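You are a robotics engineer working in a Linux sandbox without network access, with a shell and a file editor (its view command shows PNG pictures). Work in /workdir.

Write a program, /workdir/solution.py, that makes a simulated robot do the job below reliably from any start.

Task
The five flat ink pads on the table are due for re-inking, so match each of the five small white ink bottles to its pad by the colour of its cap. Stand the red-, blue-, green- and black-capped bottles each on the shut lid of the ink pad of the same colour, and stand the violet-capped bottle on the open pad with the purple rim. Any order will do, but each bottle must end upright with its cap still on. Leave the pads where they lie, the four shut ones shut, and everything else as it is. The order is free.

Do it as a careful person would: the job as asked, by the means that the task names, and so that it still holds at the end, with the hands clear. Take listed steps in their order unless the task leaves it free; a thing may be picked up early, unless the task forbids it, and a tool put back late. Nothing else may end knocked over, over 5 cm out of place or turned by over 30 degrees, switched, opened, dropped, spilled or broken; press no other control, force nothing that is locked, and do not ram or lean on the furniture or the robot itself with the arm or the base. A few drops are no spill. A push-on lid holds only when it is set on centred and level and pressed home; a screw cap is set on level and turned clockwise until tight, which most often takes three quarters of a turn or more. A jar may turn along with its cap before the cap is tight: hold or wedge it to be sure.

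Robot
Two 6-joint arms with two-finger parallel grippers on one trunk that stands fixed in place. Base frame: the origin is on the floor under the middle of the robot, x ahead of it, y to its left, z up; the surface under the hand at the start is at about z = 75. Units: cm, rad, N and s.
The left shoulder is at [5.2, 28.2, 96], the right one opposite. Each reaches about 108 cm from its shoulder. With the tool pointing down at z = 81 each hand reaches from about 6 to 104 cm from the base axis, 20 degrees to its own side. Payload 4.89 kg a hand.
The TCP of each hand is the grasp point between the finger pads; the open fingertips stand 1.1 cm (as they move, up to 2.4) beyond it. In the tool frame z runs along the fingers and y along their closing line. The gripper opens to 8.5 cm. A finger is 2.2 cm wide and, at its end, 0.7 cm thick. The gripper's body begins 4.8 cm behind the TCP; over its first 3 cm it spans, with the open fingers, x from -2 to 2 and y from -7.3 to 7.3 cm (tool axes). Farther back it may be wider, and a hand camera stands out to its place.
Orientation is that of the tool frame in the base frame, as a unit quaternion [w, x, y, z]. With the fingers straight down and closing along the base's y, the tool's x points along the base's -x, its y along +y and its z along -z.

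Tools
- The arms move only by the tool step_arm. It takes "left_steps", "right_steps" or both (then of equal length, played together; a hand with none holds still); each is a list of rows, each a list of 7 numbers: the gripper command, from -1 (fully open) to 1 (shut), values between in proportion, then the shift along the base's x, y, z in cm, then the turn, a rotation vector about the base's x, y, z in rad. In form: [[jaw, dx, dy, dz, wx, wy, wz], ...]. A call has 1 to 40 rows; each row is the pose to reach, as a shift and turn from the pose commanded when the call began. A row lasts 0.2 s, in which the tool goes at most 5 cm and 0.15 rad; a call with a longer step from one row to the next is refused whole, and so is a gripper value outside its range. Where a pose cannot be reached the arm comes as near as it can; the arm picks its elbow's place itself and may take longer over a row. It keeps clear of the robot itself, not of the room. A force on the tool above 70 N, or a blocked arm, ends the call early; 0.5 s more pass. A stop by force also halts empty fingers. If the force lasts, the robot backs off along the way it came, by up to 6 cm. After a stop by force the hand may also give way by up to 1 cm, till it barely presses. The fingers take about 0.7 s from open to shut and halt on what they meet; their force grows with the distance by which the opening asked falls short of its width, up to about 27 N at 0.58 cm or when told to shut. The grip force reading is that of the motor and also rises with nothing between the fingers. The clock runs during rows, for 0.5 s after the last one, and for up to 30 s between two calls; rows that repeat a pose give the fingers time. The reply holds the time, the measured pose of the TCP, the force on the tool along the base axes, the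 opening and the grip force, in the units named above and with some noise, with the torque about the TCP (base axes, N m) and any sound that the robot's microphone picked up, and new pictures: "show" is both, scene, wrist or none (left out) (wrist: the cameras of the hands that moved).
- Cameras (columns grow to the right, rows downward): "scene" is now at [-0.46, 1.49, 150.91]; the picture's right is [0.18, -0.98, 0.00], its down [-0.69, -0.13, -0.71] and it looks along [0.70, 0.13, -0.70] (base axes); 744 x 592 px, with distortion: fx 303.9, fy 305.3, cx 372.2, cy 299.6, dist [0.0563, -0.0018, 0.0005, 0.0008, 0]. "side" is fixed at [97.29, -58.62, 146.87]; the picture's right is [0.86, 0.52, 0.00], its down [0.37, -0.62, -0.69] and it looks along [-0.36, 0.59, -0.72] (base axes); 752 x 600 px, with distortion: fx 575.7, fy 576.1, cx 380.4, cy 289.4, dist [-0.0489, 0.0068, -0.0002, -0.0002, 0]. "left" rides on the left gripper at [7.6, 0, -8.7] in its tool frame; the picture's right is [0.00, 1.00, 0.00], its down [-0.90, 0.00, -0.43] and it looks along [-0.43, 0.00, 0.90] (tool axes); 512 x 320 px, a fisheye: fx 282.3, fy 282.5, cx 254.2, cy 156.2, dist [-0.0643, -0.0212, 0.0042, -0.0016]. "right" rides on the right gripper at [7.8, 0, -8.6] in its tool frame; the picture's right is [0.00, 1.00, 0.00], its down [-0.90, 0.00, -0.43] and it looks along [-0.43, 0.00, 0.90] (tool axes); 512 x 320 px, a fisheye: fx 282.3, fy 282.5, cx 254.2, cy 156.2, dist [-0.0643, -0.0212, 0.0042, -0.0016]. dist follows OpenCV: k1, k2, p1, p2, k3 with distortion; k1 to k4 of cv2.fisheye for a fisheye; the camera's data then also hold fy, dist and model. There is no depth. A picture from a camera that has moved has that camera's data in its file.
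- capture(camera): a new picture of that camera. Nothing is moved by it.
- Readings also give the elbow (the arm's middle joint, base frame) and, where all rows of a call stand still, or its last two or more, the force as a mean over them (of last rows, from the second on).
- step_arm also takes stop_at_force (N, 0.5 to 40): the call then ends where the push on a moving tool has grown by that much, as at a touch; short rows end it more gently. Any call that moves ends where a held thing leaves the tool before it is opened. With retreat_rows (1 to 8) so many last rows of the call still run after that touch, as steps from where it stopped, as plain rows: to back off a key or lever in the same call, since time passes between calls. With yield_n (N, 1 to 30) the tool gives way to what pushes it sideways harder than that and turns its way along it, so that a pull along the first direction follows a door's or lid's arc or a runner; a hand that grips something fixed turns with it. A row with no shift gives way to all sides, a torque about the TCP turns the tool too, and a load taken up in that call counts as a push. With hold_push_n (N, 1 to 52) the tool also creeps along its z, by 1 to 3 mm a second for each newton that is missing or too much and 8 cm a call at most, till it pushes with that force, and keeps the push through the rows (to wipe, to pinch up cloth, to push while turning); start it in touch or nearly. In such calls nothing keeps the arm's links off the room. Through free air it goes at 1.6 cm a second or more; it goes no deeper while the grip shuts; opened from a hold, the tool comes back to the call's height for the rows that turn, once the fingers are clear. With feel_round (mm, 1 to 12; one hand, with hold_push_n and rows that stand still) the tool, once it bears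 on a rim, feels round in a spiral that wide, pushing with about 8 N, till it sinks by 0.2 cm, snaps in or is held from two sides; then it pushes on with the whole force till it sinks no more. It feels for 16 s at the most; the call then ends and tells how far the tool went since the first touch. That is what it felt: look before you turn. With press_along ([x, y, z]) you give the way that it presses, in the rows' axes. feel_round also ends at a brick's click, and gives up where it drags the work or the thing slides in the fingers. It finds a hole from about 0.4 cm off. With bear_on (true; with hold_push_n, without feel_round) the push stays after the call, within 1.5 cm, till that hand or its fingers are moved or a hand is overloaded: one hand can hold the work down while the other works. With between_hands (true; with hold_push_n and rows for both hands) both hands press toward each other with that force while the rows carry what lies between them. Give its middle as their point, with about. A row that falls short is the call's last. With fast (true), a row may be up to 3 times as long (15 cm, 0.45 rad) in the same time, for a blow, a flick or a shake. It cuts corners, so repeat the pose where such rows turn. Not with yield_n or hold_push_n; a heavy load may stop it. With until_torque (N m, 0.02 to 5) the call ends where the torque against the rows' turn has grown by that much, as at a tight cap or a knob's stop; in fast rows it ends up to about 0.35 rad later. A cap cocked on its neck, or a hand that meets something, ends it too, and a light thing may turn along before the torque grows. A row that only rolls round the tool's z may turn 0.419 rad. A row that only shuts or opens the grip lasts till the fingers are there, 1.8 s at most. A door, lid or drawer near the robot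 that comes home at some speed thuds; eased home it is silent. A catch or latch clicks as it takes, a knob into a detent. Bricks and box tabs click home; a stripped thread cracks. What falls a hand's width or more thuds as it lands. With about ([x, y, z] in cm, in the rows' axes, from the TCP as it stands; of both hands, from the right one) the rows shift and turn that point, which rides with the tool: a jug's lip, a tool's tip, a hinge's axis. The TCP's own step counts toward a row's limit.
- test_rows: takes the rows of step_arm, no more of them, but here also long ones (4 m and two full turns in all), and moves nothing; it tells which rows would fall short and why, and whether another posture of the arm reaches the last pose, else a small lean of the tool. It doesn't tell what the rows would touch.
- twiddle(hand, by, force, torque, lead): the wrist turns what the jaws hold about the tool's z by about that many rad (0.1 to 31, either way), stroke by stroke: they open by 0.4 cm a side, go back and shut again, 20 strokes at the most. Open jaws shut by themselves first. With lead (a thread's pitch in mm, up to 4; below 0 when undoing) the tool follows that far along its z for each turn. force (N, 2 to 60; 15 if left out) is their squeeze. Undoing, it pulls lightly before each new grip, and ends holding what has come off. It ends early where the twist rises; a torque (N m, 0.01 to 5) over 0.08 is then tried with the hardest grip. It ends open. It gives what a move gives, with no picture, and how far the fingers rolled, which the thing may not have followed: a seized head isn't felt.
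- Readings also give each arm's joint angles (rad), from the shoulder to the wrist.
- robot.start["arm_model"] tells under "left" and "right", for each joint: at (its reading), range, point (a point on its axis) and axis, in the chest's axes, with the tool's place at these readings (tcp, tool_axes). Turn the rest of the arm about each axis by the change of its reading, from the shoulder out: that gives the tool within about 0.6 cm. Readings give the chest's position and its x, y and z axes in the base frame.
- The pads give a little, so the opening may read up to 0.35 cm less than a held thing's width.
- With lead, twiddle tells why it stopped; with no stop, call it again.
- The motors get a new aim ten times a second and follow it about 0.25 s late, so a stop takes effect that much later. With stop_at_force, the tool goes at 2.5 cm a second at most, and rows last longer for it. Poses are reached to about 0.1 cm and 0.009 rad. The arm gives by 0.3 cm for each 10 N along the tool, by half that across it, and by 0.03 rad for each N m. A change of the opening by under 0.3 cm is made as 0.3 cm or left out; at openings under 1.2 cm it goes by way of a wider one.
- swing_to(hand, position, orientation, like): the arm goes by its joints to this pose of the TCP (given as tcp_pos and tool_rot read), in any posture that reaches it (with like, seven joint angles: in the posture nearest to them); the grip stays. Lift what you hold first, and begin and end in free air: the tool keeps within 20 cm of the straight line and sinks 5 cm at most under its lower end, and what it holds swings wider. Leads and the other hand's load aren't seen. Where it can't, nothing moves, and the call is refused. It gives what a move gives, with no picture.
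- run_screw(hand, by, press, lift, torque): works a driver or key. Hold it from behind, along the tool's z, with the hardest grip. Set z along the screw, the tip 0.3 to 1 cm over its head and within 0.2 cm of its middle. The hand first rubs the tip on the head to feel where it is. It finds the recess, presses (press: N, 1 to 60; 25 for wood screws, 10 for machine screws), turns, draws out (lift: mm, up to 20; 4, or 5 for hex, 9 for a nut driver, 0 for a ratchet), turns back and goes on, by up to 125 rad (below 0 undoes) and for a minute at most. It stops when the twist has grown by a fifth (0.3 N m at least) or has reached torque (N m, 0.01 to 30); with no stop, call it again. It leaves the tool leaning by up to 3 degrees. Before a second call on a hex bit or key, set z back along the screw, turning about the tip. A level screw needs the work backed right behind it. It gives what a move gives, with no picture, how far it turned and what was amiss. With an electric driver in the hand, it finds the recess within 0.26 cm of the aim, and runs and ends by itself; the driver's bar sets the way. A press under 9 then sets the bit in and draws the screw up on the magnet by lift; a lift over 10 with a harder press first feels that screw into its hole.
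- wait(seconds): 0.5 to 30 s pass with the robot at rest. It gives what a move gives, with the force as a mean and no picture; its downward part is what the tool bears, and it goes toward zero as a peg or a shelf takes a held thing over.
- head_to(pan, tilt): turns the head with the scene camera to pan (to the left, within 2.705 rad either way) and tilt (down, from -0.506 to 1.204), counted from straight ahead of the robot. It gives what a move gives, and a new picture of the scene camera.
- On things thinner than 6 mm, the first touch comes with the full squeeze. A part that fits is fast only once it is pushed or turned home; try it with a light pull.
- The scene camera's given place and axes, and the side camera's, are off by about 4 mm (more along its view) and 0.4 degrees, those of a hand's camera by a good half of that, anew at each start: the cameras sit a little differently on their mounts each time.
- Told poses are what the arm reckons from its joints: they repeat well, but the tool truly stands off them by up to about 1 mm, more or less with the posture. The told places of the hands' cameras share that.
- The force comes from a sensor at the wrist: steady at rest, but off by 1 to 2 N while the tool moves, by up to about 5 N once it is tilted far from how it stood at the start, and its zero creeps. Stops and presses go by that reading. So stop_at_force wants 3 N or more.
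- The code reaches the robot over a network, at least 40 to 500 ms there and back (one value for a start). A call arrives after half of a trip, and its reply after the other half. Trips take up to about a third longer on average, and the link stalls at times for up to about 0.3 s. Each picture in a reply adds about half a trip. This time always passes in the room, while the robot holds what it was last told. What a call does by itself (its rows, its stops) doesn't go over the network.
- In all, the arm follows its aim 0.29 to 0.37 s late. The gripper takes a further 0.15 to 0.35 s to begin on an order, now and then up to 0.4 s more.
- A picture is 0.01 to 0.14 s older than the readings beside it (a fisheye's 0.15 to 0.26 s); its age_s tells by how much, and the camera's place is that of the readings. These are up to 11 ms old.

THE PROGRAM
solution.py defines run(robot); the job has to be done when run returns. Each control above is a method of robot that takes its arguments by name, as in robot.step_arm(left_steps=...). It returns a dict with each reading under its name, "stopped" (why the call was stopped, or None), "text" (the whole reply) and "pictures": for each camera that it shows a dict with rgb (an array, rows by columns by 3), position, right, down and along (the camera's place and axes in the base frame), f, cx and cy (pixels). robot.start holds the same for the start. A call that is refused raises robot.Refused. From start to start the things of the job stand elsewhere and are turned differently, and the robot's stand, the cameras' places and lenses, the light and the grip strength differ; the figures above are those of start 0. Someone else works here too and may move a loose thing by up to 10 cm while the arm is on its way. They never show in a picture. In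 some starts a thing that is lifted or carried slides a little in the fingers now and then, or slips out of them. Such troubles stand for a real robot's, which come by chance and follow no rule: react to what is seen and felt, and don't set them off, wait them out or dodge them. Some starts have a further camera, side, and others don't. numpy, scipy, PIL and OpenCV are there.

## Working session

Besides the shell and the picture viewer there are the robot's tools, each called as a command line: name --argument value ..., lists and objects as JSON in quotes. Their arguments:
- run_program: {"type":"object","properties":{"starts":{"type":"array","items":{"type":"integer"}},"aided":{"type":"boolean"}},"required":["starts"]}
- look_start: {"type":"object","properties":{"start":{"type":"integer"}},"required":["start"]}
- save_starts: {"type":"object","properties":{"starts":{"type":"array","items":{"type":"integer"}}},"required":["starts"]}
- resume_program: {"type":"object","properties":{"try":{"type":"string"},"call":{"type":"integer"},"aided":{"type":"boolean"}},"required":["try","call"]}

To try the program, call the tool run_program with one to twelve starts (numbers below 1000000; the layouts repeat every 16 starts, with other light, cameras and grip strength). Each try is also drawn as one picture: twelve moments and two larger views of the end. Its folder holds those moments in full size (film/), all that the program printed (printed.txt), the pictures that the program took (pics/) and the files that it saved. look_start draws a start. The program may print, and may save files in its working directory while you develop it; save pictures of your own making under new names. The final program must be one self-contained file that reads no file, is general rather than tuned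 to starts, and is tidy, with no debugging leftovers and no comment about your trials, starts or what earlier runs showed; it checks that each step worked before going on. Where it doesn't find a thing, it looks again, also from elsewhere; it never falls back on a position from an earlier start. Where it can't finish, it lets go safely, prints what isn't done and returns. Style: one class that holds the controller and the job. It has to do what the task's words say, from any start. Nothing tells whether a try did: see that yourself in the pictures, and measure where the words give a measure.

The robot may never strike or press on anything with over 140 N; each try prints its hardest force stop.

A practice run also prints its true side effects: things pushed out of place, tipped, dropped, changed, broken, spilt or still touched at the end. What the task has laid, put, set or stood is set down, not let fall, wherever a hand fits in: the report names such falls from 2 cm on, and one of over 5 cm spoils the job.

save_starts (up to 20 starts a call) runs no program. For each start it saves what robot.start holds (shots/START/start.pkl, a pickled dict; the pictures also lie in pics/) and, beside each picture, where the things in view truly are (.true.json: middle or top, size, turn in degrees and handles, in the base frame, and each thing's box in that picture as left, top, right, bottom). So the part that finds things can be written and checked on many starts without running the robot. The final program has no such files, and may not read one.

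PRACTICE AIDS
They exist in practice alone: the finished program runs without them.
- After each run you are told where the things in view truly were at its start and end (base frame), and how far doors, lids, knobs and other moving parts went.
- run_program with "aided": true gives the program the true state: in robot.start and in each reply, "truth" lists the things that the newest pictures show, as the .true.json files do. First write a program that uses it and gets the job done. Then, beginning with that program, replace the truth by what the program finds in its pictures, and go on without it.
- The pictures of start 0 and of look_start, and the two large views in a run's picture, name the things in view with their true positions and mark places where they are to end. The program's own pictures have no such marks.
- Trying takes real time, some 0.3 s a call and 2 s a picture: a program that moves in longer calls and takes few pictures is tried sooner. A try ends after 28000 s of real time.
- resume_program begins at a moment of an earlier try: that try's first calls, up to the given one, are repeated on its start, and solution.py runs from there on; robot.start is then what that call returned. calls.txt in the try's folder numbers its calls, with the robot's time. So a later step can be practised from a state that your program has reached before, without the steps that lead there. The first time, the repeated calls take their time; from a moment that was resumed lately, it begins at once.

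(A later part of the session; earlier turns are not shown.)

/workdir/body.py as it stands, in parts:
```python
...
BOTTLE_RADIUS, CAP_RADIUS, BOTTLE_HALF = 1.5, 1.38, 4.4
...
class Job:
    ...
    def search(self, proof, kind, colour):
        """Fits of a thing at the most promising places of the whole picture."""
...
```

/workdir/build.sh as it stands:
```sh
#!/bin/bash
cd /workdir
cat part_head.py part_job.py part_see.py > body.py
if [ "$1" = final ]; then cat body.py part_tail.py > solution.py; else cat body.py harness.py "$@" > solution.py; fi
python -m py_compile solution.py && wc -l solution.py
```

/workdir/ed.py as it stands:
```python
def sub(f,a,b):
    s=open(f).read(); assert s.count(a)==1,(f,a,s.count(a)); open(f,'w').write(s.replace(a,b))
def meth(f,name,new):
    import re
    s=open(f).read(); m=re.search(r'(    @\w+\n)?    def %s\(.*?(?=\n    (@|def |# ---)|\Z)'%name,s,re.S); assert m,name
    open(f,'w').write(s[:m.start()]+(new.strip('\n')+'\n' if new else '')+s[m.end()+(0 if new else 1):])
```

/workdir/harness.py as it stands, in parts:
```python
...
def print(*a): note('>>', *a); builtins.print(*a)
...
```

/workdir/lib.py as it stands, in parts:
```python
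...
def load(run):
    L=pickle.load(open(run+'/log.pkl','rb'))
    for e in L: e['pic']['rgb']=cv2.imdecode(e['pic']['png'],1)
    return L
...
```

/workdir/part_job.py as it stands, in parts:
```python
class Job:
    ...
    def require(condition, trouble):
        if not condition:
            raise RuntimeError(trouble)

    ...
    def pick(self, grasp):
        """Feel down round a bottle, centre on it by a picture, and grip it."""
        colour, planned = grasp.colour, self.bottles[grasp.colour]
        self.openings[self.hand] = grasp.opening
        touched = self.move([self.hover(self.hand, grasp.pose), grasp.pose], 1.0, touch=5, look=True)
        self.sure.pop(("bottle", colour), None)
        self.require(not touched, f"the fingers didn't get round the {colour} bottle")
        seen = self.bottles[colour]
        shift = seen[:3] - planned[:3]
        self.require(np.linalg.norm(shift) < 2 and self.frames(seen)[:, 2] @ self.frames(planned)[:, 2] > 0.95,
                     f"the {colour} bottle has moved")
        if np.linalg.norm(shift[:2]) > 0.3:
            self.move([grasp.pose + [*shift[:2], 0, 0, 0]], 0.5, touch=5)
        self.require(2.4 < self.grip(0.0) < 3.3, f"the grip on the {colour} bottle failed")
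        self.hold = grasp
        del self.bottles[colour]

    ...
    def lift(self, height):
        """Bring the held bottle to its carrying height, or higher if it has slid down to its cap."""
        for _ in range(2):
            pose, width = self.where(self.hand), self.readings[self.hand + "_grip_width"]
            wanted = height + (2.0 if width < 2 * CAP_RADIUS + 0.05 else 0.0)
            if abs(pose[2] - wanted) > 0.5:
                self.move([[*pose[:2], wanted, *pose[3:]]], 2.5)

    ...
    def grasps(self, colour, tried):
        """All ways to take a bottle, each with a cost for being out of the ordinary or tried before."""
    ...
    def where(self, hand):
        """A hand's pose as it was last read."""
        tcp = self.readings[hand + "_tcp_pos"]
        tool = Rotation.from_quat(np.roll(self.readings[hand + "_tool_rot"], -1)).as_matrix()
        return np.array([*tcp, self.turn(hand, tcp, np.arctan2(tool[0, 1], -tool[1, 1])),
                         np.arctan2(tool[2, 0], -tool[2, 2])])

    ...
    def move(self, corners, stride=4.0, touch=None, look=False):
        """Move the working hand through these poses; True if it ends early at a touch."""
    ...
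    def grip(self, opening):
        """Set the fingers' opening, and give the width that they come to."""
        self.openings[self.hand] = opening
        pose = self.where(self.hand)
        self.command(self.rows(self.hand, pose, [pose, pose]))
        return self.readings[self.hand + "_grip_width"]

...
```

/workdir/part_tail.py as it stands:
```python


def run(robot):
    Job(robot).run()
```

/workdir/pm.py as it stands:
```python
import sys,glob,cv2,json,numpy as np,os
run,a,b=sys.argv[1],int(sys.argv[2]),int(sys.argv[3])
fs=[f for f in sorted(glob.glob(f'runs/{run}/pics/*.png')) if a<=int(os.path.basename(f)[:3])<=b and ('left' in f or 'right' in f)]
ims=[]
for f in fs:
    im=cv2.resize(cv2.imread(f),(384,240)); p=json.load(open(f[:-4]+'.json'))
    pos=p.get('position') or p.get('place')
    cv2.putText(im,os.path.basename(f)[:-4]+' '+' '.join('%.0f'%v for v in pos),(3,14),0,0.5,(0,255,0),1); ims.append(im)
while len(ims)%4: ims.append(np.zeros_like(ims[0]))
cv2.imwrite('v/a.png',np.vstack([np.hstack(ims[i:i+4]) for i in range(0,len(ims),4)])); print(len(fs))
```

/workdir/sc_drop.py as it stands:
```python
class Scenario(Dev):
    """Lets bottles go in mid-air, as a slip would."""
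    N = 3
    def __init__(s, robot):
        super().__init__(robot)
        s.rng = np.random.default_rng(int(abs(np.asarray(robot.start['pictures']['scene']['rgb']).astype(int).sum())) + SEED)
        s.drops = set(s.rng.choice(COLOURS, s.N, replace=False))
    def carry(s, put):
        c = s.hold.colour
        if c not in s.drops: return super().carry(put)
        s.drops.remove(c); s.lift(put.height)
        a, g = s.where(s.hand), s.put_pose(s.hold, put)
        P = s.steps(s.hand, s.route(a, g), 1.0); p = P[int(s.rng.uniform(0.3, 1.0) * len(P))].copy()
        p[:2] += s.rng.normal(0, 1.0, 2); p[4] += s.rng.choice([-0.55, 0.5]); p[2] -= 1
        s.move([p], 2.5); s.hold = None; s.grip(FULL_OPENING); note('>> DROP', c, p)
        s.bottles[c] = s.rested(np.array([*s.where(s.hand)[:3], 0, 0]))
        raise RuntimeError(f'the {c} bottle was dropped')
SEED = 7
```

View /workdir/v/a.png

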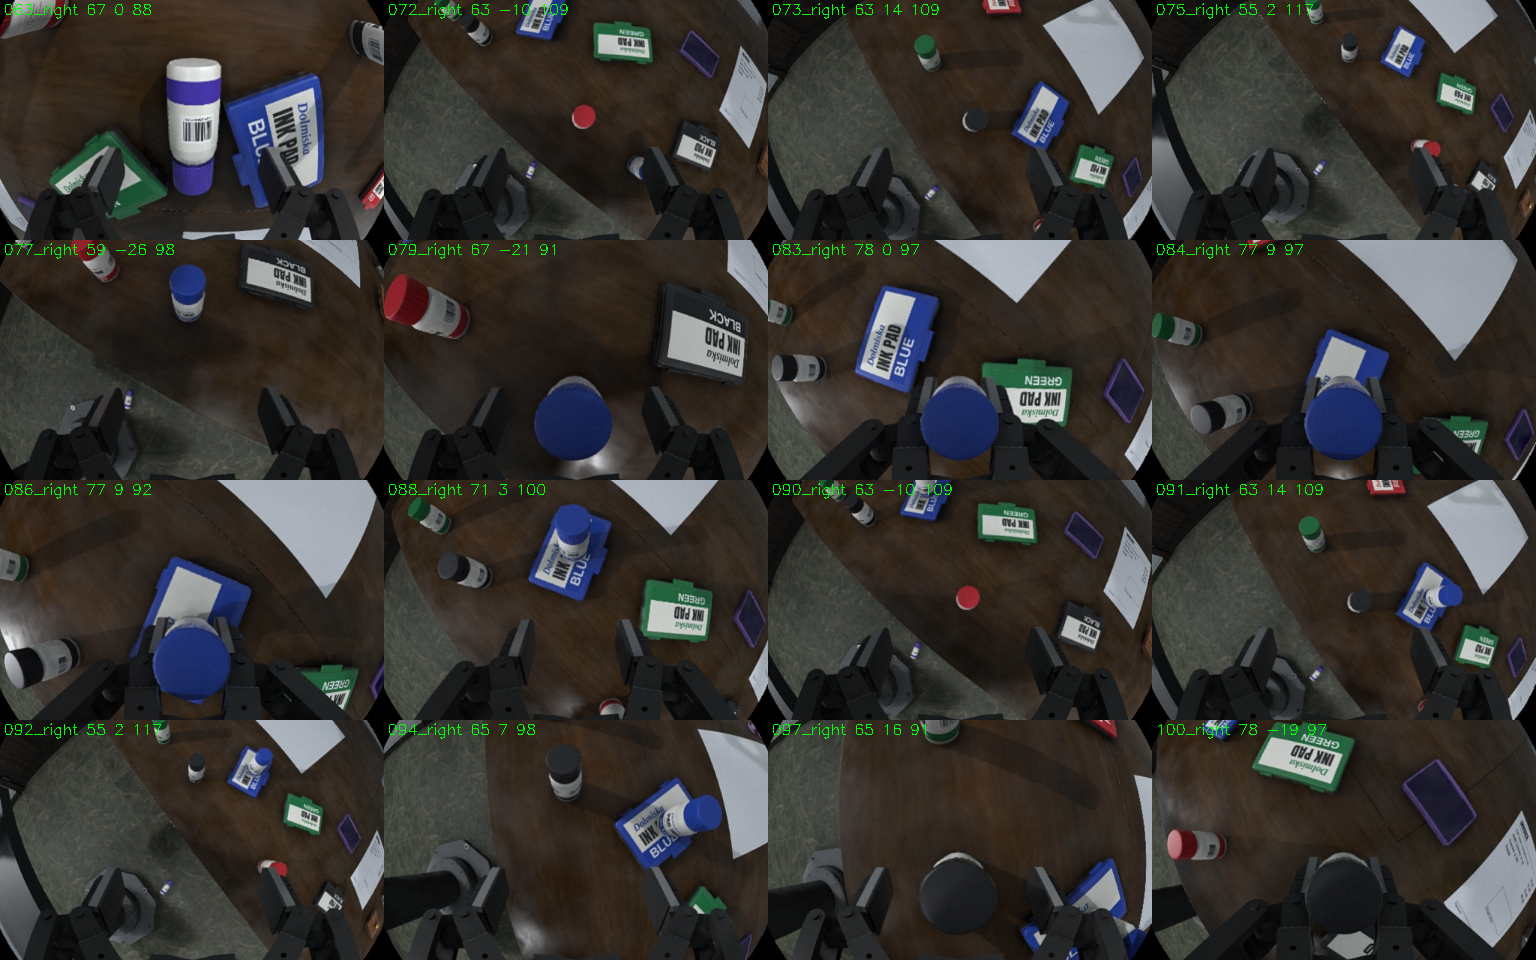

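```bash
cd /workdir && python - <<'E'
import glob,re,collections
n=collections.Counter(); s=collections.Counter()
for f in sorted(glob.glob('/workdir/runs/0*/out.txt')):
    T=open(f).read().split('\n'); last=None
    for i,l in enumerate(T):
        if l.startswith(' plan'): last=l
        if l.startswith(' pic') and ' pick ' in l and last:
            w=last.split(); z=float(re.search(r'\[(.*?)\]',last).group(1).split()[2]); kind='stand' if abs(z-79.4)<0.05 or z>80.5 else 'lying'
            key=(w[2],w[3],kind); n[key]+=1; j0=i
        if 'slipped' in l:
            s[key]+=1
            if kind=='stand':
                c=[x for x in T[j0:i] if ' cmd' in x]
                t=lambda x:float(re.search(r't([\d.]+)',x).group(1))
                g=[x for x in c if not ' w 8' in x][0]
                print(f.split('/')[-2],key[:2],'grip',re.search(r'w .*?f [\d.]+',g).group(0),'from',re.search(r'\[(.*?)\]',g).group(1).split()[:2],'-> at',re.search(r'\[(.*?)\]',c[-1]).group(1).split()[:3],'dt %.1f'%(t(c[-1])-t(g)),'prev w',re.search(r' w ([\d.]+)',c[-2]).group(1))
print({k:(s[k],n[k]) for k in sorted(n) if k[2]=='stand'})
print('lying',sum(s[k] for k in n if k[2]=='lying'),sum(n[k] for k in n if k[2]=='lying'))
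E
```

```text
007_start19 ('black', 'right') grip w 2.97 f 27.0 from ['59.7', '18.55'] -> at ['68.92', '-19.19', '86.02'] dt 7.0 prev w 2.97
007_start20 ('blue', 'right') grip w 2.93 f 32.7 from ['59.6', '-17.6'] -> at ['71.13', '0.81', '85.99'] dt 4.7 prev w 2.93
007_start21 ('red', 'left') grip w 2.99 f 42.5 from ['59.57', '-9.83'] -> at ['62.69', '11.29', '86.'] dt 4.3 prev w 2.96
008_start25 ('violet', 'right') grip w 3.0 f 21.9 from ['59.85', '1.52'] -> at ['67.93', '-4.94', '85.69'] dt 3.3 prev w 3.0
008_start26 ('red', 'left') grip w 2.99 f 37.0 from ['59.65', '-9.57'] -> at ['62.53', '4.67', '86.03'] dt 3.4 prev w 2.99
009_start25 ('black', 'right') grip w 2.95 f 21.6 from ['59.75', '13.73'] -> at ['61.36', '-7.95', '85.55'] dt 4.3 prev w 2.95
009_start27 ('green', 'right') grip w 2.96 f 25.4 from ['65.19', '25.46'] -> at ['76.36', '0.9', '85.14'] dt 4.8 prev w 2.92
010_start33 ('green', 'right') grip w 2.95 f 33.9 from ['64.82', '20.42'] -> at ['68.08', '10.26', '85.56'] dt 3.1 prev w 2.95
010_start34 ('blue', 'right') grip w 2.96 f 33.8 from ['59.7', '-22.36'] -> at ['69.08', '-9.31', '85.98'] dt 4.0 prev w 2.92
011_start39 ('red', 'left') grip w 3.0 f 33.0 from ['59.52', '-4.63'] -> at ['65.31', '10.59', '85.99'] dt 3.7 prev w 3.0
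012_start45 ('red', 'left') grip w 2.96 f 33.8 from ['54.71', '-9.47'] -> at ['57.03', '8.52', '85.99'] dt 3.8 prev w 2.96
012_start47 ('black', 'right') grip w 2.99 f 28.0 from ['64.56', '13.88'] -> at ['70.26', '-0.04', '85.91'] dt 3.6 prev w 2.99
013_start5045 ('green', 'right') grip w 2.92 f 37.5 from ['59.84', '25.41'] -> at ['63.01', '11.01', '86.01'] dt 3.6 prev w 2.92
013_start9081 ('red', 'left') grip w 2.99 f 38.9 from ['59.71', '-9.46'] -> at ['63.65', '4.77', '86.'] dt 3.4 prev w 2.99
014_start62 ('black', 'right') grip w 2.99 f 25.7 from ['65.01', '13.7'] -> at ['73.88', '-12.65', '85.97'] dt 4.8 prev w 2.99
014_start65 ('black', 'right') grip w 3.0 f 38.8 from ['64.72', '8.56'] -> at ['68.71', '-2.29', '87.99'] dt 4.9 prev w 2.67
{('black', 'right', 'stand'): (5, 59), ('blue', 'left', 'stand'): (0, 2), ('blue', 'right', 'stand'): (2, 57), ('green', 'left', 'stand'): (0, 16), ('green', 'right', 'stand'): (3, 43), ('red', 'left', 'stand'): (5, 57), ('red', 'right', 'stand'): (0, 1), ('violet', 'right', 'stand'): (1, 61)}
lying 15 119
```

```bash
cd /workdir && python - <<'E'
from ed import *
sub('part_job.py','''        self.require(2.4 < self.grip(0.0) < 3.3,''','''        if grasp.shallow:  # with the fingers close to the bottle, go as much deeper as the pad beside it allows
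            self.grip(2 * BOTTLE_RADIUS + 0.6)
            self.move([self.where(self.hand) - [0, 0, 1.0, 0, 0]], 0.2, touch=3)
        self.require(2.4 < self.grip(0.0) < 3.3,''')
E
./build.sh; python - <<'E'
import glob,json,os
for f in sorted(glob.glob('/workdir/runs/015_start86067/pics/*.json')):
    b=os.path.basename(f)
    if 'left' in b or 'right' in b:
        p=json.load(open(f)); print(b[:5],','.join('%.0f'%v for v in p['position']),end=' | ')
E
```

```text
1016 solution.py
000_l 47,38,113 | 000_r 57,-19,114 | 005_l 66,17,121 | 009_r 66,-17,121 | 012_l 66,17,121 | 016_r 59,0,98 | 018_r 60,9,91 | 022_r 82,2,97 | 024_r 92,-1,97 | 025_r 92,-1,92 | 028_r 85,-6,100 | 030_r 55,-21,98 | 033_r 62,-16,91 | 038_r 69,6,97 | 040_r 70,16,97 | 041_r 70,15,92 | 044_r 69,7,100 | 046_r 56,13,98 | 049_r 61,21,91 | 053_r 72,-9,97 | 055_r 71,-18,97 | 056_r 71,-18,92 | 059_r 63,-22,100 | 063_l 56,36,98 | 065_l 54,34,98 | 067_l 62,30,91 | 071_l 62,17,97 | 075_l 56,5,109 | 076_l 57,30,109 | 081_r 44,10,89 | 084_r 48,14,78 | 088_r 62,10,98 | 089_r 71,-1,100 | 090_r 71,-1,94 | 093_r 71,-1,94 | 095_r 71,-1,94 | 098_r 71,-1,94 | 104_r 66,-10,109 | 109_r 74,-15,90 | 111_r 73,-9,80 | 116_r 71,-1,99 | 117_r 71,-1,94 | 120_r 73,-12,99 | 123_l 70,1,99 | 126_l 72,-3,88 | 134_l 61,4,97 | 136_l 56,0,98 | 138_l 63,1,98 | 140_l 56,0,98 | 142_l 62,-7,91 | 147_l 79,21,97 | 150_l 73,9,109 | 151_l 73,33,109 | 155_l 84,30,94 | 157_l 81,20,89 | 162_l 75,23,95 | 163_l 73,29,89 | 165_l 64,30,97 | 166_l 57,30,97 | 167_l 63,29,97 | 169_l 72,28,89 | 170_l 72,28,84 | 173_l 70,23,95 | 176_l 45,19,89 | 178_l 49,16,78 | 182_l 59,15,94 | 183_l 68,1,100 | 184_l 68,1,100 | 185_l 68,2,93 | 187_l 59,-4,99 | 191_l 65,-12,109 | 194_r 65,-2,100 | 196_r 71,4,92 | 200_r 72,2,97 | 201_r 72,2,92 | 203_r 66,-4,100 | 204_r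 81,9,109 | 205_r 86,-13,109 | 206_r 65,-5,109 | 207_r 65,-30,109 | 
```

resume_program --try "015_start53040" --call 15 --aided true

```text
start 53040: the program ran to its end; ended at 301 s after 82 calls; force stops 0; side effects: none; picture: runs/017_start53040/film.png
truly, at the start (base frame, cm): roll-on pad ink middle [65.0, -10.0, 79.2], turned -90.0 degrees; hinged ink pad middle [83.7, 31.6, 75.6], turned 63.0 degrees; roll-on pad ink middle [65.0, -22.0, 79.2], turned -90.0 degrees; hinged ink pad middle [75.1, 7.6, 75.6], turned 27.0 degrees; roll-on pad ink middle [65.0, 26.0, 79.2], turned -90.0 degrees; hinged ink pad middle [79.9, -7.0, 75.6], turned 128.0 degrees; roll-on pad ink middle [65.0, 14.0, 79.2], turned -90.0 degrees; hinged ink pad middle [74.8, -29.9, 75.6], turned 108.0 degrees; roll-on pad ink middle [65.0, 2.0, 79.2], turned -90.0 degrees; stamp pad middle [90.6, -20.2, 75.7], turned -86.0 degrees; ink bottle cap middle [65.0, -22.0, 82.5], turned -90.0 degrees; ink bottle cap middle [65.0, 26.0, 82.5], turned -90.0 degrees; black ink pad lid middle [74.9, -29.9, 76.4], turned to -0.0 degrees (shut 0.0, open 125.0); red ink pad lid middle [83.8, 31.6, 76.4], turned to -0.0 degrees (shut 0.0, open 125.0); ink bottle cap middle [65.0, 14.0, 82.5], turned -90.0 degrees; ink bottle cap middle [65.0, -10.0, 82.5], turned -90.0 degrees
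truly, at the end (base frame, cm): roll-on pad ink middle [83.8, 31.3, 80.9], turned -57.0 degrees; hinged ink pad middle [83.7, 31.6, 75.6], turned 63.0 degrees; roll-on pad ink middle [75.4, 7.4, 80.9], turned -74.0 degrees; hinged ink pad middle [75.1, 7.5, 75.6], turned 26.0 degrees; roll-on pad ink middle [80.0, -7.0, 80.9], turned -114.0 degrees; hinged ink pad middle [79.9, -7.0, 75.6], turned 128.0 degrees; roll-on pad ink middle [74.8, -29.7, 80.9], turned -123.0 degrees; hinged ink pad middle [74.8, -29.9, 75.6], turned 108.0 degrees; roll-on pad ink middle [90.2, -20.0, 80.4], turned -155.0 degrees; stamp pad middle [90.6, -20.2, 75.7], turned -86.0 degrees
truly, parts that move: black ink pad lid turns from 0 (shut) to 125 (open) degrees: -0 at the start, -0 to -0 on the way, -0 at the end; red ink pad lid turns from 0 (shut) to 125 (open) degrees: -0 at the start, -0 to -0 on the way, -0 at the end; blue ink pad lid turns from 0 (shut) to 125 (open) degrees: -0 at the start, -0 to -0 on the way, -0 at the end; green ink pad lid turns from 0 (shut) to 125 (open) degrees: -0 at the start, -0 to -0 on the way, -0 at the end
All five bottles stand on their pads.
```

```bash
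cd /workdir && sed -n 5,32p runs/017_start53040/out.txt | cut -c1-150; python pm.py 015_start86067 75 120
```

```text
  cmd t68.9 right 13 [ 64.04 -18.01 109.97   0.21   0.49] w 8.53 f 0.1   
 pic 1 travel 1.6s 10 new p.violet [ 90.68 -20.01   0.  ]; new p.black [ 74.93 -29.78   0.  ]; new b.black [65.1  13.83  0.  ]
 plan 0.8s violet right [73.46  0.87 79.14  2.66  0.  ] open 8.5 shallow -> [67.  1.] turn 0.20 lean 0.00 LYING cost 3.5 10.8
  cmd t78.0 right 21 [ 70.72  -8.38 100.11   2.27   0.  ] w 8.53 f 0.0   
  cmd t80.5 right 8 [77.39  1.27 90.1   2.66  0.  ] w 8.53 f 0.2   
 pic 2 travel 0.2s 10 
 plan 0.8s violet right [73.46  0.65 79.14  2.62  0.  ] open 8.5 shallow -> [67.  1.] turn 0.20 lean 0.00 LYING cost 3.0 10.8
  cmd t88.0 right 14 [73.53  0.56 79.22  2.62  0.  ] w 8.53 f 0.0 5  
 pic 3 pick 0.1s 10 
  cmd t90.1 right 2 [73.54  0.56 79.19  2.62  0.  ] w 3.56 f 0.0   
  cmd t91.7 right 6 [73.55  0.56 78.97  2.62  0.  ] w 3.6 f 0.2 3 nd): the force on the to 
  cmd t93.6 right 2 [73.55  0.57 79.03  2.62  0.  ] w 2.85 f 38.8   
  cmd t95.2 right 3 [73.51  0.55 81.47  2.62  0.  ] w 2.85 f 38.7   
  cmd t100.1 right 20 [67.18  1.26 81.43  0.2  -0.  ] w 2.79 f 38.4   
  cmd t101.5 right 2 [67.17  1.26 83.57  0.2  -0.  ] w 2.79 f 38.8   
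  cmd t106.3 right 24 [67.32  1.23 79.11  0.2  -0.  ] w 2.79 f 39.2 3 and): the force on the t 
  cmd t108.3 right 2 [67.2   1.22 79.12  0.2  -0.  ] w 5.21 f 0.1   
  cmd t110.6 right 7 [64.54 -1.68 90.17  0.2  -0.  ] w 5.21 f 0.1   
 pic 4 deliver 0.2s 10 
 plan 2.3s violet right [67.29  2.11 77.65  2.9  -0.8 ] open 8.5  -> None turn 0.70 lean 0.77 standing cost 6.6 1.9
  cmd t121.2 right 21 [63.57 -0.71 90.06  2.64 -0.  ] w 8.53 f 0.0   
  cmd t124.3 right 11 [62.51  0.2  88.24  2.9  -0.8 ] w 8.53 f 0.2   
 pic 5 travel 0.1s 10 
 plan 2.2s violet right [67.29  2.11 77.65  2.9  -0.8 ] open 8.5  -> None turn 0.70 lean 0.77 standing cost 6.1 1.9
  cmd t133.1 right 14 [67.32  2.18 77.6   2.9  -0.8 ] w 8.53 f 0.1 5  
 pic 6 pick 0.1s 10 
  cmd t135.5 right 2 [67.32  2.17 77.61  2.9  -0.8 ] w 3.01 f 38.8   
  cmd t137.6 right 6 [67.33  2.16 87.98  2.9  -0.8 ] w 3.01 f 39.7   
16
```

View /workdir/v/a.png

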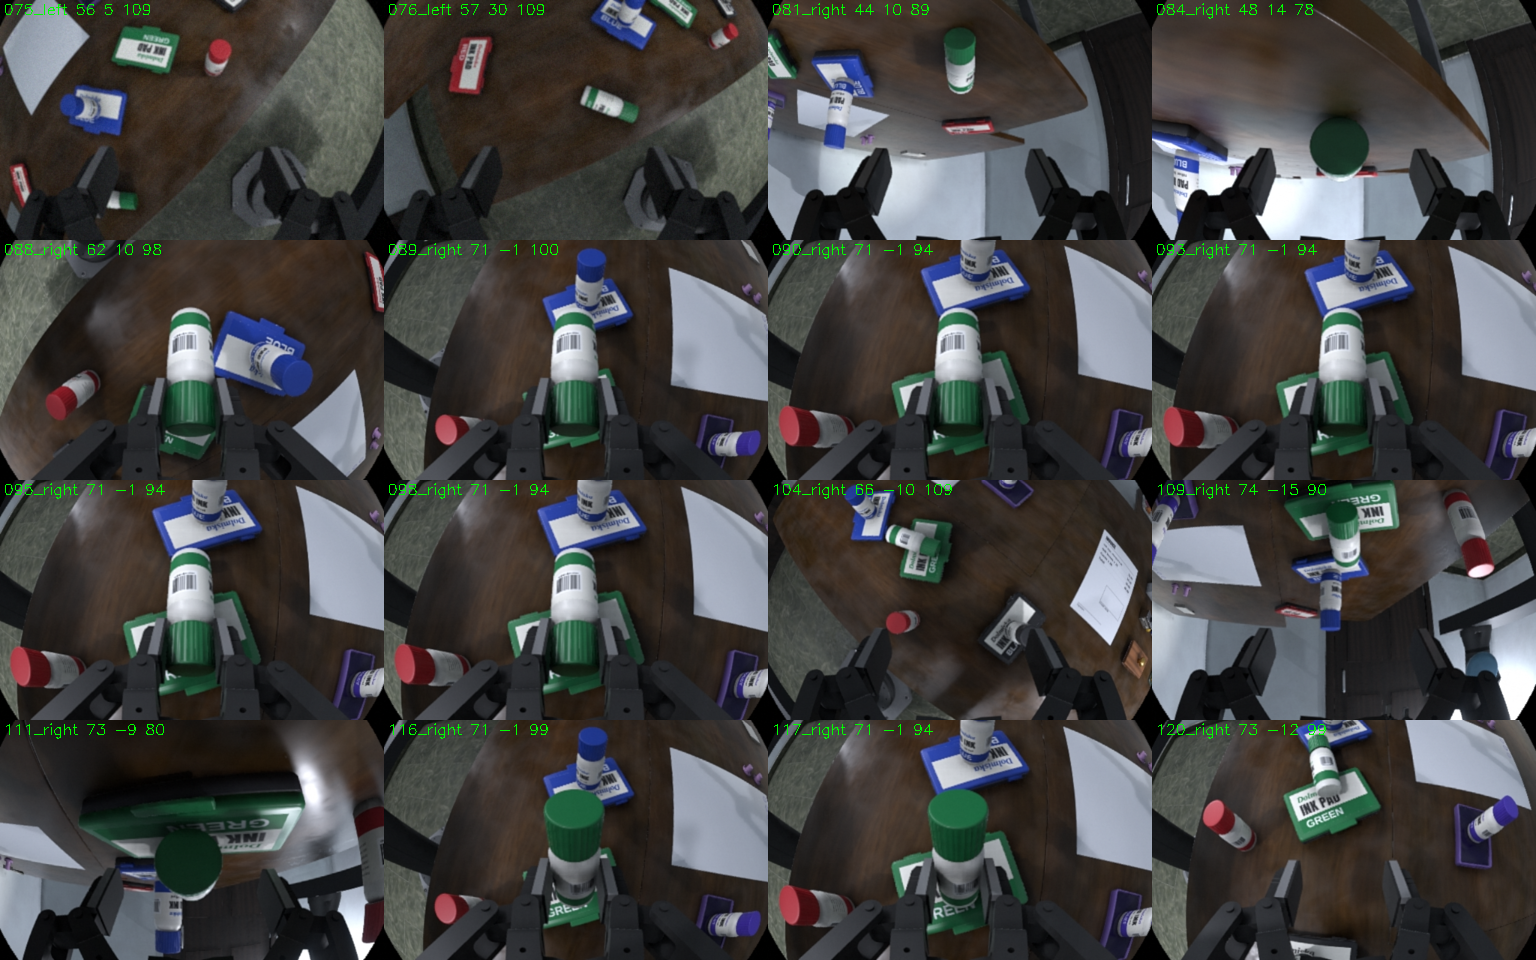

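```bash
cd /workdir && python - <<'E'
from ed import *
sub('part_job.py','''            wanted = height + (2.0 if width < 2 * CAP_RADIUS + 0.05 else 0.0)
''','''            wanted = height + (2.0 if width < 2 * CAP_RADIUS + 0.05 and not self.hold.shallow else 0.0)
''')
E
sed 's/^SEED = .*/SEED = 11/' sc_drop.py > sc_shallow.py; python - <<'E'
s=open('/workdir/sc_shallow.py').read()
s=s.replace("SEED = 11","""    def grasps(s, c, tried):
        G = super().grasps(c, tried)
        if c not in s.__dict__.setdefault('did', set()):
            for g in G: g.cost += 0 if g.shallow or not g.pitch else 30
        return G
    def pick(s, g):
        super().pick(g)
        if g.shallow: s.did.add(g.colour)
SEED = 11""")
open('/workdir/sc_shallow.py','w').write(s)
E
./build.sh sc_shallow.py
```

```text
1042 solution.py
```

run_program --starts '[71,72,74,76]' --aided true

```text
start 71: the program ran to its end; ended at 437 s after 147 calls; force stops 0; side effects: none; picture: runs/018_start71/film.png
truly, at the start (base frame, cm): roll-on pad ink middle [60.0, -5.0, 79.2], turned -90.0 degrees; hinged ink pad middle [71.9, 26.4, 75.6], turned -91.0 degrees; roll-on pad ink middle [60.0, -17.0, 79.2], turned -90.0 degrees; hinged ink pad middle [75.1, 9.7, 75.6], turned -70.0 degrees; roll-on pad ink middle [60.0, 31.0, 79.2], turned -90.0 degrees; hinged ink pad middle [72.7, -8.0, 75.6], turned -79.0 degrees; roll-on pad ink middle [60.0, 19.0, 79.2], turned -90.0 degrees; hinged ink pad middle [69.1, -21.6, 75.6], turned -18.0 degrees; roll-on pad ink middle [60.0, 7.0, 79.2], turned -90.0 degrees; stamp pad middle [86.7, -11.1, 75.7], turned 94.0 degrees; ink bottle cap middle [60.0, -17.0, 82.5], turned -90.0 degrees; ink bottle cap middle [60.0,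 -5.0, 82.5], turned -90.0 degrees; ink bottle cap middle [60.0, 31.0, 82.5], turned -90.0 degrees; ink bottle cap middle [60.0, 19.0, 82.5], turned -90.0 degrees; black ink pad lid middle [69.1, -21.7, 76.4], turned to -0.0 degrees (shut 0.0, open 125.0); ink bottle cap middle [60.0, 7.0, 82.5], turned -90.0 degrees
truly, at the end (base frame, cm): roll-on pad ink middle [72.1, 26.1, 80.9], turned -25.0 degrees; hinged ink pad middle [71.9, 26.4, 75.6], turned -91.0 degrees; roll-on pad ink middle [74.8, 9.6, 80.9], turned -6.0 degrees; hinged ink pad middle [75.1, 9.7, 75.6], turned -70.0 degrees; roll-on pad ink middle [72.4, -7.9, 80.9], turned -60.0 degrees; hinged ink pad middle [72.7, -8.0, 75.6], turned -79.0 degrees; roll-on pad ink middle [69.0, -21.2, 80.9], turned 99.0 degrees; hinged ink pad middle [69.1, -21.6, 75.6], turned -18.0 degrees; roll-on pad ink middle [86.6, -10.6, 80.4], turned -140.0 degrees; stamp pad middle [86.7, -11.1, 75.7], turned 94.0 degrees
truly, parts that move: black ink pad lid turns from 0 (shut) to 125 (open) degrees: -0 at the start, -0 to -0 on the way, -0 at the end; red ink pad lid turns from 0 (shut) to 125 (open) degrees: -0 at the start, -0 to -0 on the way, -0 at the end; blue ink pad lid turns from 0 (shut) to 125 (open) degrees: -0 at the start, -0 to -0 on the way, -0 at the end; green ink pad lid turns from 0 (shut) to 125 (open) degrees: -0 at the start, -0 to -0 on the way, -0 at the end
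Setback: the blue bottle was dropped
Setback: the black bottle was dropped
Setback: the green bottle slipped from the fingers
All five bottles stand on their pads.

start 72: the program ran to its end; ended at 474 s after 151 calls; force stops 0; side effects: none; picture: runs/018_start72/film.png
truly, at the start (base frame, cm): roll-on pad ink middle [55.0, -10.0, 79.2], turned -90.0 degrees; hinged ink pad middle [67.2, 34.2, 75.6], turned -92.0 degrees; roll-on pad ink middle [55.0, -22.0, 79.2], turned -90.0 degrees; hinged ink pad middle [68.6, 8.9, 75.6], turned -171.0 degrees; roll-on pad ink middle [55.0, 26.0, 79.2], turned -90.0 degrees; hinged ink pad middle [67.2, -4.2, 75.6], turned -34.0 degrees; roll-on pad ink middle [55.0, 14.0, 79.2], turned -90.0 degrees; hinged ink pad middle [69.0, -26.6, 75.6], turned -172.0 degrees; roll-on pad ink middle [55.0, 2.0, 79.2], turned -90.0 degrees; stamp pad middle [86.4, -6.1, 75.7], turned -10.0 degrees; ink bottle cap middle [55.0, 26.0, 82.5], turned -90.0 degrees; ink bottle cap middle [55.0, -22.0, 82.5], turned -90.0 degrees; red ink pad lid middle [67.1, 34.2, 76.4], turned to -0.0 degrees (shut 0.0, open 125.0); ink bottle cap middle [55.0, -10.0, 82.5], turned -90.0 degrees; ink bottle cap middle [55.0, 14.0, 82.5], turned -90.0 degrees; black ink pad lid middle [69.0, -26.5, 76.4], turned to -0.0 degrees (shut 0.0, open 125.0)
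truly, at the end (base frame, cm): roll-on pad ink middle [67.6, 34.3, 80.9], turned -114.0 degrees; hinged ink pad middle [67.2, 34.2, 75.6], turned -92.0 degrees; roll-on pad ink middle [68.5, 8.4, 80.9], turned -106.0 degrees; hinged ink pad middle [68.6, 8.9, 75.6], turned -171.0 degrees; roll-on pad ink middle [67.7, -4.6, 80.9], turned -112.0 degrees; hinged ink pad middle [67.2, -4.5, 75.6], turned -33.0 degrees; roll-on pad ink middle [69.2, -26.8, 80.9], turned -128.0 degrees; hinged ink pad middle [69.0, -26.6, 75.6], turned -172.0 degrees; roll-on pad ink middle [86.3, -6.1, 80.4], turned 133.0 degrees; stamp pad middle [86.4, -6.1, 75.7], turned -10.0 degrees; ink bottle cap middle [67.6, 34.3, 84.1], turned -114.0 degrees
truly, parts that move: red ink pad lid turns from 0 (shut) to 125 (open) degrees: -0 at the start, -0 to -0 on the way, -0 at the end; black ink pad lid turns from 0 (shut) to 125 (open) degrees: -0 at the start, -0 to -0 on the way, -0 at the end; blue ink pad lid turns from 0 (shut) to 125 (open) degrees: -0 at the start, -0 to -0 on the way, -0 at the end; green ink pad lid turns from 0 (shut) to 125 (open) degrees: -0 at the start, -0 to -0 on the way, -0 at the end
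Setback: the violet bottle was dropped
Setback: the blue bottle was dropped
Setback: the red bottle was dropped
All five bottles stand on their pads.

start 74: the program ran to its end; ended at 387 s after 144 calls; force stops 0; side effects: none; picture: runs/018_start74/film.png
truly, at the start (base frame, cm): roll-on pad ink middle [60.0, -10.0, 79.2], turned -90.0 degrees; hinged ink pad middle [69.9, 27.6, 75.6], turned -75.0 degrees; roll-on pad ink middle [60.0, -22.0, 79.2], turned -90.0 degrees; hinged ink pad middle [70.3, 3.9, 75.6], turned 53.0 degrees; roll-on pad ink middle [60.0, 26.0, 79.2], turned -90.0 degrees; hinged ink pad middle [69.2, -11.2, 75.6], turned 3.0 degrees; roll-on pad ink middle [60.0, 14.0, 79.2], turned -90.0 degrees; hinged ink pad middle [65.2, -32.8, 75.6], turned -53.0 degrees; roll-on pad ink middle [60.0, 2.0, 79.2], turned -90.0 degrees; stamp pad middle [91.1, -13.5, 75.7], turned 92.0 degrees; ink bottle cap middle [60.0, 14.0, 82.5], turned -90.0 degrees; ink bottle cap middle [60.0, 26.0, 82.5], turned -90.0 degrees; ink bottle cap middle [60.0, -22.0, 82.5], turned -90.0 degrees; ink bottle cap middle [60.0, 2.0, 82.5], turned -90.0 degrees; ink bottle cap middle [60.0, -10.0, 82.5], turned -90.0 degrees; red ink pad lid middle [69.8, 27.6, 76.4], turned to -0.0 degrees (shut 0.0, open 125.0)
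truly, at the end (base frame, cm): roll-on pad ink middle [70.2, 27.6, 80.9], turned -58.0 degrees; hinged ink pad middle [69.9, 27.6, 75.6], turned -75.0 degrees; roll-on pad ink middle [70.1, 4.1, 80.9], turned -32.0 degrees; hinged ink pad middle [70.3, 3.9, 75.6], turned 53.0 degrees; roll-on pad ink middle [69.2, -11.0, 80.9], turned 29.0 degrees; hinged ink pad middle [69.4, -11.3, 75.6], turned 3.0 degrees; roll-on pad ink middle [65.4, -32.9, 80.9], turned -129.0 degrees; hinged ink pad middle [65.2, -32.8, 75.6], turned -53.0 degrees; roll-on pad ink middle [90.9, -13.2, 80.4], turned 156.0 degrees; stamp pad middle [91.1, -13.5, 75.7], turned 92.0 degrees; ink bottle cap middle [65.4, -32.9, 84.1], turned -129.0 degrees
truly, parts that move: red ink pad lid turns from 0 (shut) to 125 (open) degrees: -0 at the start, -0 to -0 on the way, -0 at the end; blue ink pad lid turns from 0 (shut) to 125 (open) degrees: -0 at the start, -0 to -0 on the way, -0 at the end; green ink pad lid turns from 0 (shut) to 125 (open) degrees: -0 at the start, -0 to -0 on the way, -0 at the end; black ink pad lid turns from 0 (shut) to 125 (open) degrees: -0 at the start, -0 to -0 on the way, -0 at the end
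Setback: the violet bottle was dropped
Setback: the blue bottle was dropped
Setback: the green bottle was dropped
All five bottles stand on their pads.

start 76: the program ran to its end; ended at 418 s after 144 calls; force stops 0; side effects: none; picture: runs/018_start76/film.png
truly, at the start (base frame, cm): roll-on pad ink middle [65.0, -10.0, 79.2], turned -90.0 degrees; hinged ink pad middle [75.9, 33.2, 75.6], turned -61.0 degrees; roll-on pad ink middle [65.0, -22.0, 79.2], turned -90.0 degrees; hinged ink pad middle [82.2, 7.6, 75.6], turned -79.0 degrees; roll-on pad ink middle [65.0, 26.0, 79.2], turned -90.0 degrees; hinged ink pad middle [81.0, -6.6, 75.6], turned 88.0 degrees; roll-on pad ink middle [65.0, 14.0, 79.2], turned -90.0 degrees; hinged ink pad middle [76.4, -24.6, 75.6], turned 27.0 degrees; roll-on pad ink middle [65.0, 2.0, 79.2], turned -90.0 degrees; stamp pad middle [99.9, -10.0, 75.7], turned -45.0 degrees; ink bottle cap middle [65.0, -22.0, 82.5], turned -90.0 degrees; ink bottle cap middle [65.0, 26.0, 82.5], turned -90.0 degrees; ink bottle cap middle [65.0, 14.0, 82.5], turned -90.0 degrees; ink bottle cap middle [65.0, -10.0, 82.5], turned -90.0 degrees; black ink pad lid middle [76.4, -24.7, 76.4], turned to -0.0 degrees (shut 0.0, open 125.0); ink bottle cap middle [65.0, 2.0, 82.5], turned -90.0 degrees
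truly, at the end (base frame, cm): roll-on pad ink middle [75.8, 32.8, 80.9], turned -56.0 degrees; hinged ink pad middle [75.9, 33.2, 75.6], turned -61.0 degrees; roll-on pad ink middle [82.5, 8.4, 80.9], turned -76.0 degrees; hinged ink pad middle [82.2, 7.6, 75.6], turned -79.0 degrees; roll-on pad ink middle [81.2, -7.0, 80.9], turned -7.0 degrees; hinged ink pad middle [81.0, -6.6, 75.6], turned 88.0 degrees; roll-on pad ink middle [76.9, -24.7, 80.9], turned -3.0 degrees; hinged ink pad middle [76.4, -24.6, 75.6], turned 27.0 degrees; roll-on pad ink middle [100.4, -9.6, 80.4], turned -107.0 degrees; stamp pad middle [99.9, -10.0, 75.7], turned -45.0 degrees
truly, parts that move: black ink pad lid turns from 0 (shut) to 125 (open) degrees: -0 at the start, -0 to -0 on the way, -0 at the end; red ink pad lid turns from 0 (shut) to 125 (open) degrees: -0 at the start, -0 to -0 on the way, -0 at the end; blue ink pad lid turns from 0 (shut) to 125 (open) degrees: -0 at the start, -0 to -0 on the way, -0 at the end; green ink pad lid turns from 0 (shut) to 125 (open) degrees: -0 at the start, -0 to -0 on the way, -0 at the end
Setback: the right arm fell short
Setback: the black bottle was dropped
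Setback: the green bottle was dropped
All five bottles stand on their pads.
```

```bash
cd /workdir && python - <<'E'
import glob,re
for f in sorted(glob.glob('/workdir/runs/018*/out.txt')):
    T=open(f).read().split('\n'); last=None
    for i,l in enumerate(T):
        if l.startswith(' plan'): last=l
        if ' pick ' in l and l.startswith(' pic') and last and 'shallow' in last:
            nxt=[x for x in T[i+1:i+9]]
            ws=[re.search(r'\[(.*?)\]',x).group(1).split()[2]+'/'+re.search(r' w ([\d.]+)',x).group(1) for x in nxt if ' w ' in x][:8]
            print(f.split('/')[-2],' '.join(ws),[x for x in nxt if '>>' in x][:1])
E
grep -B4 -A3 "fell short" runs/018_start76/out.txt | cut -c1-150
```

```text
018_start71 79.1/3.63 78.15/3.63 78.18/2.92 81.5/2.92 81.5/2.92 81.46/2.92 78.01/2.92 78.01/5.15 []
018_start71 79.16/3.56 78.12/3.56 78.14/2.97 81.56/2.97 81.55/2.97 78.15/2.97 78.15/5.24 89.12/5.24 []
018_start71 79.17/3.63 78.09/3.63 78.12/3.08 81.57/3.08 81.55/3.08 78.12/3.04 78.12/5.2 89.07/5.2 []
018_start72 79.12/8.51 79.12/3.63 78.18/3.63 78.19/3.0 81.54/3.0 81.53/3.0 81.54/3.0 78.17/3.0 []
018_start72 79.24/3.59 78.93/3.59 79./2.96 81.58/2.96 81.58/2.96 81.49/2.96 77.35/2.96 77.35/5.22 []
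018_start72 79.14/3.59 78.18/3.59 78.2/3.0 81.45/3.0 81.51/3.0 78.2/3.0 78.2/5.25 89.18/5.25 []
018_start74 79.19/3.67 78.16/3.67 78.18/2.96 81.53/2.96 81.51/2.96 81.48/2.96 78.15/2.96 78.15/5.24 []
018_start74 79.29/3.55 78.87/3.6 78.93/2.96 81.59/2.96 81.6/2.96 81.53/2.96 77.32/2.96 77.32/5.2 []
018_start74 79.09/3.64 78.08/3.64 78.1/2.99 81.59/2.99 81.55/2.99 78.12/2.99 78.12/5.24 89.07/5.24 []
018_start76 79.11/8.52 79.11/3.64 78.12/3.64 78.14/2.96 81.54/2.96 81.49/2.96 78.16/2.96 78.16/5.24 []
018_start76 79.16/3.64 78.12/3.64 78.14/3.0 81.56/3.0 81.53/3.0 78.16/3.0 78.16/5.24 89.14/5.24 []
  cmd t70.6 right 2 [64.38  1.07 79.4   0.7   0.5 ] w 8.52 f 0.2 5  
  cmd t72.8 right 2 [64.38  1.08 79.41  0.7   0.5 ] w 3.0 f 26.6   
  cmd t74.6 right 4 [64.37  1.07 85.99  0.7   0.5 ] w 3.0 f 27.2   
  cmd t78.0 right 13 [90.3  -6.16 85.04  0.34  0.  ] w 3.0 f 26.6   
>> Setback: the right arm fell short
 plan 0.0s violet right [64.46  1.53 79.4   0.7   0.5 ] open 8.5  -> [73.  4.] turn 0.70 lean 0.50 standing cost 0.3 8.3
  cmd t79.9 right 2 [90.2  -6.28 85.97  0.34  0.  ] w 3.0 f 26.6   
  cmd t81.9 right 5 [81.57 -1.31 85.98  0.52  0.25] w 3.0 f 27.0   
```

```bash
cd /workdir && ./build.sh final && cp solution.py final_v2.py && diff final_v1.py final_v2.py; md5sum solution.py
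```

```text
979 solution.py
168a169,171
>         if grasp.shallow:  # with the fingers close to the bottle, go as much deeper as the pad beside it allows
>             self.grip(2 * BOTTLE_RADIUS + 0.6)
>             self.move([self.where(self.hand) - [0, 0, 1.0, 0, 0]], 0.2, touch=3)
207c210
<             wanted = height + (2.0 if width < 2 * CAP_RADIUS + 0.05 else 0.0)
---
>             wanted = height + (2.0 if width < 2 * CAP_RADIUS + 0.05 and not self.hold.shallow else 0.0)
99e8d051c6a095c8008e6c574a5f94ac  solution.py
```

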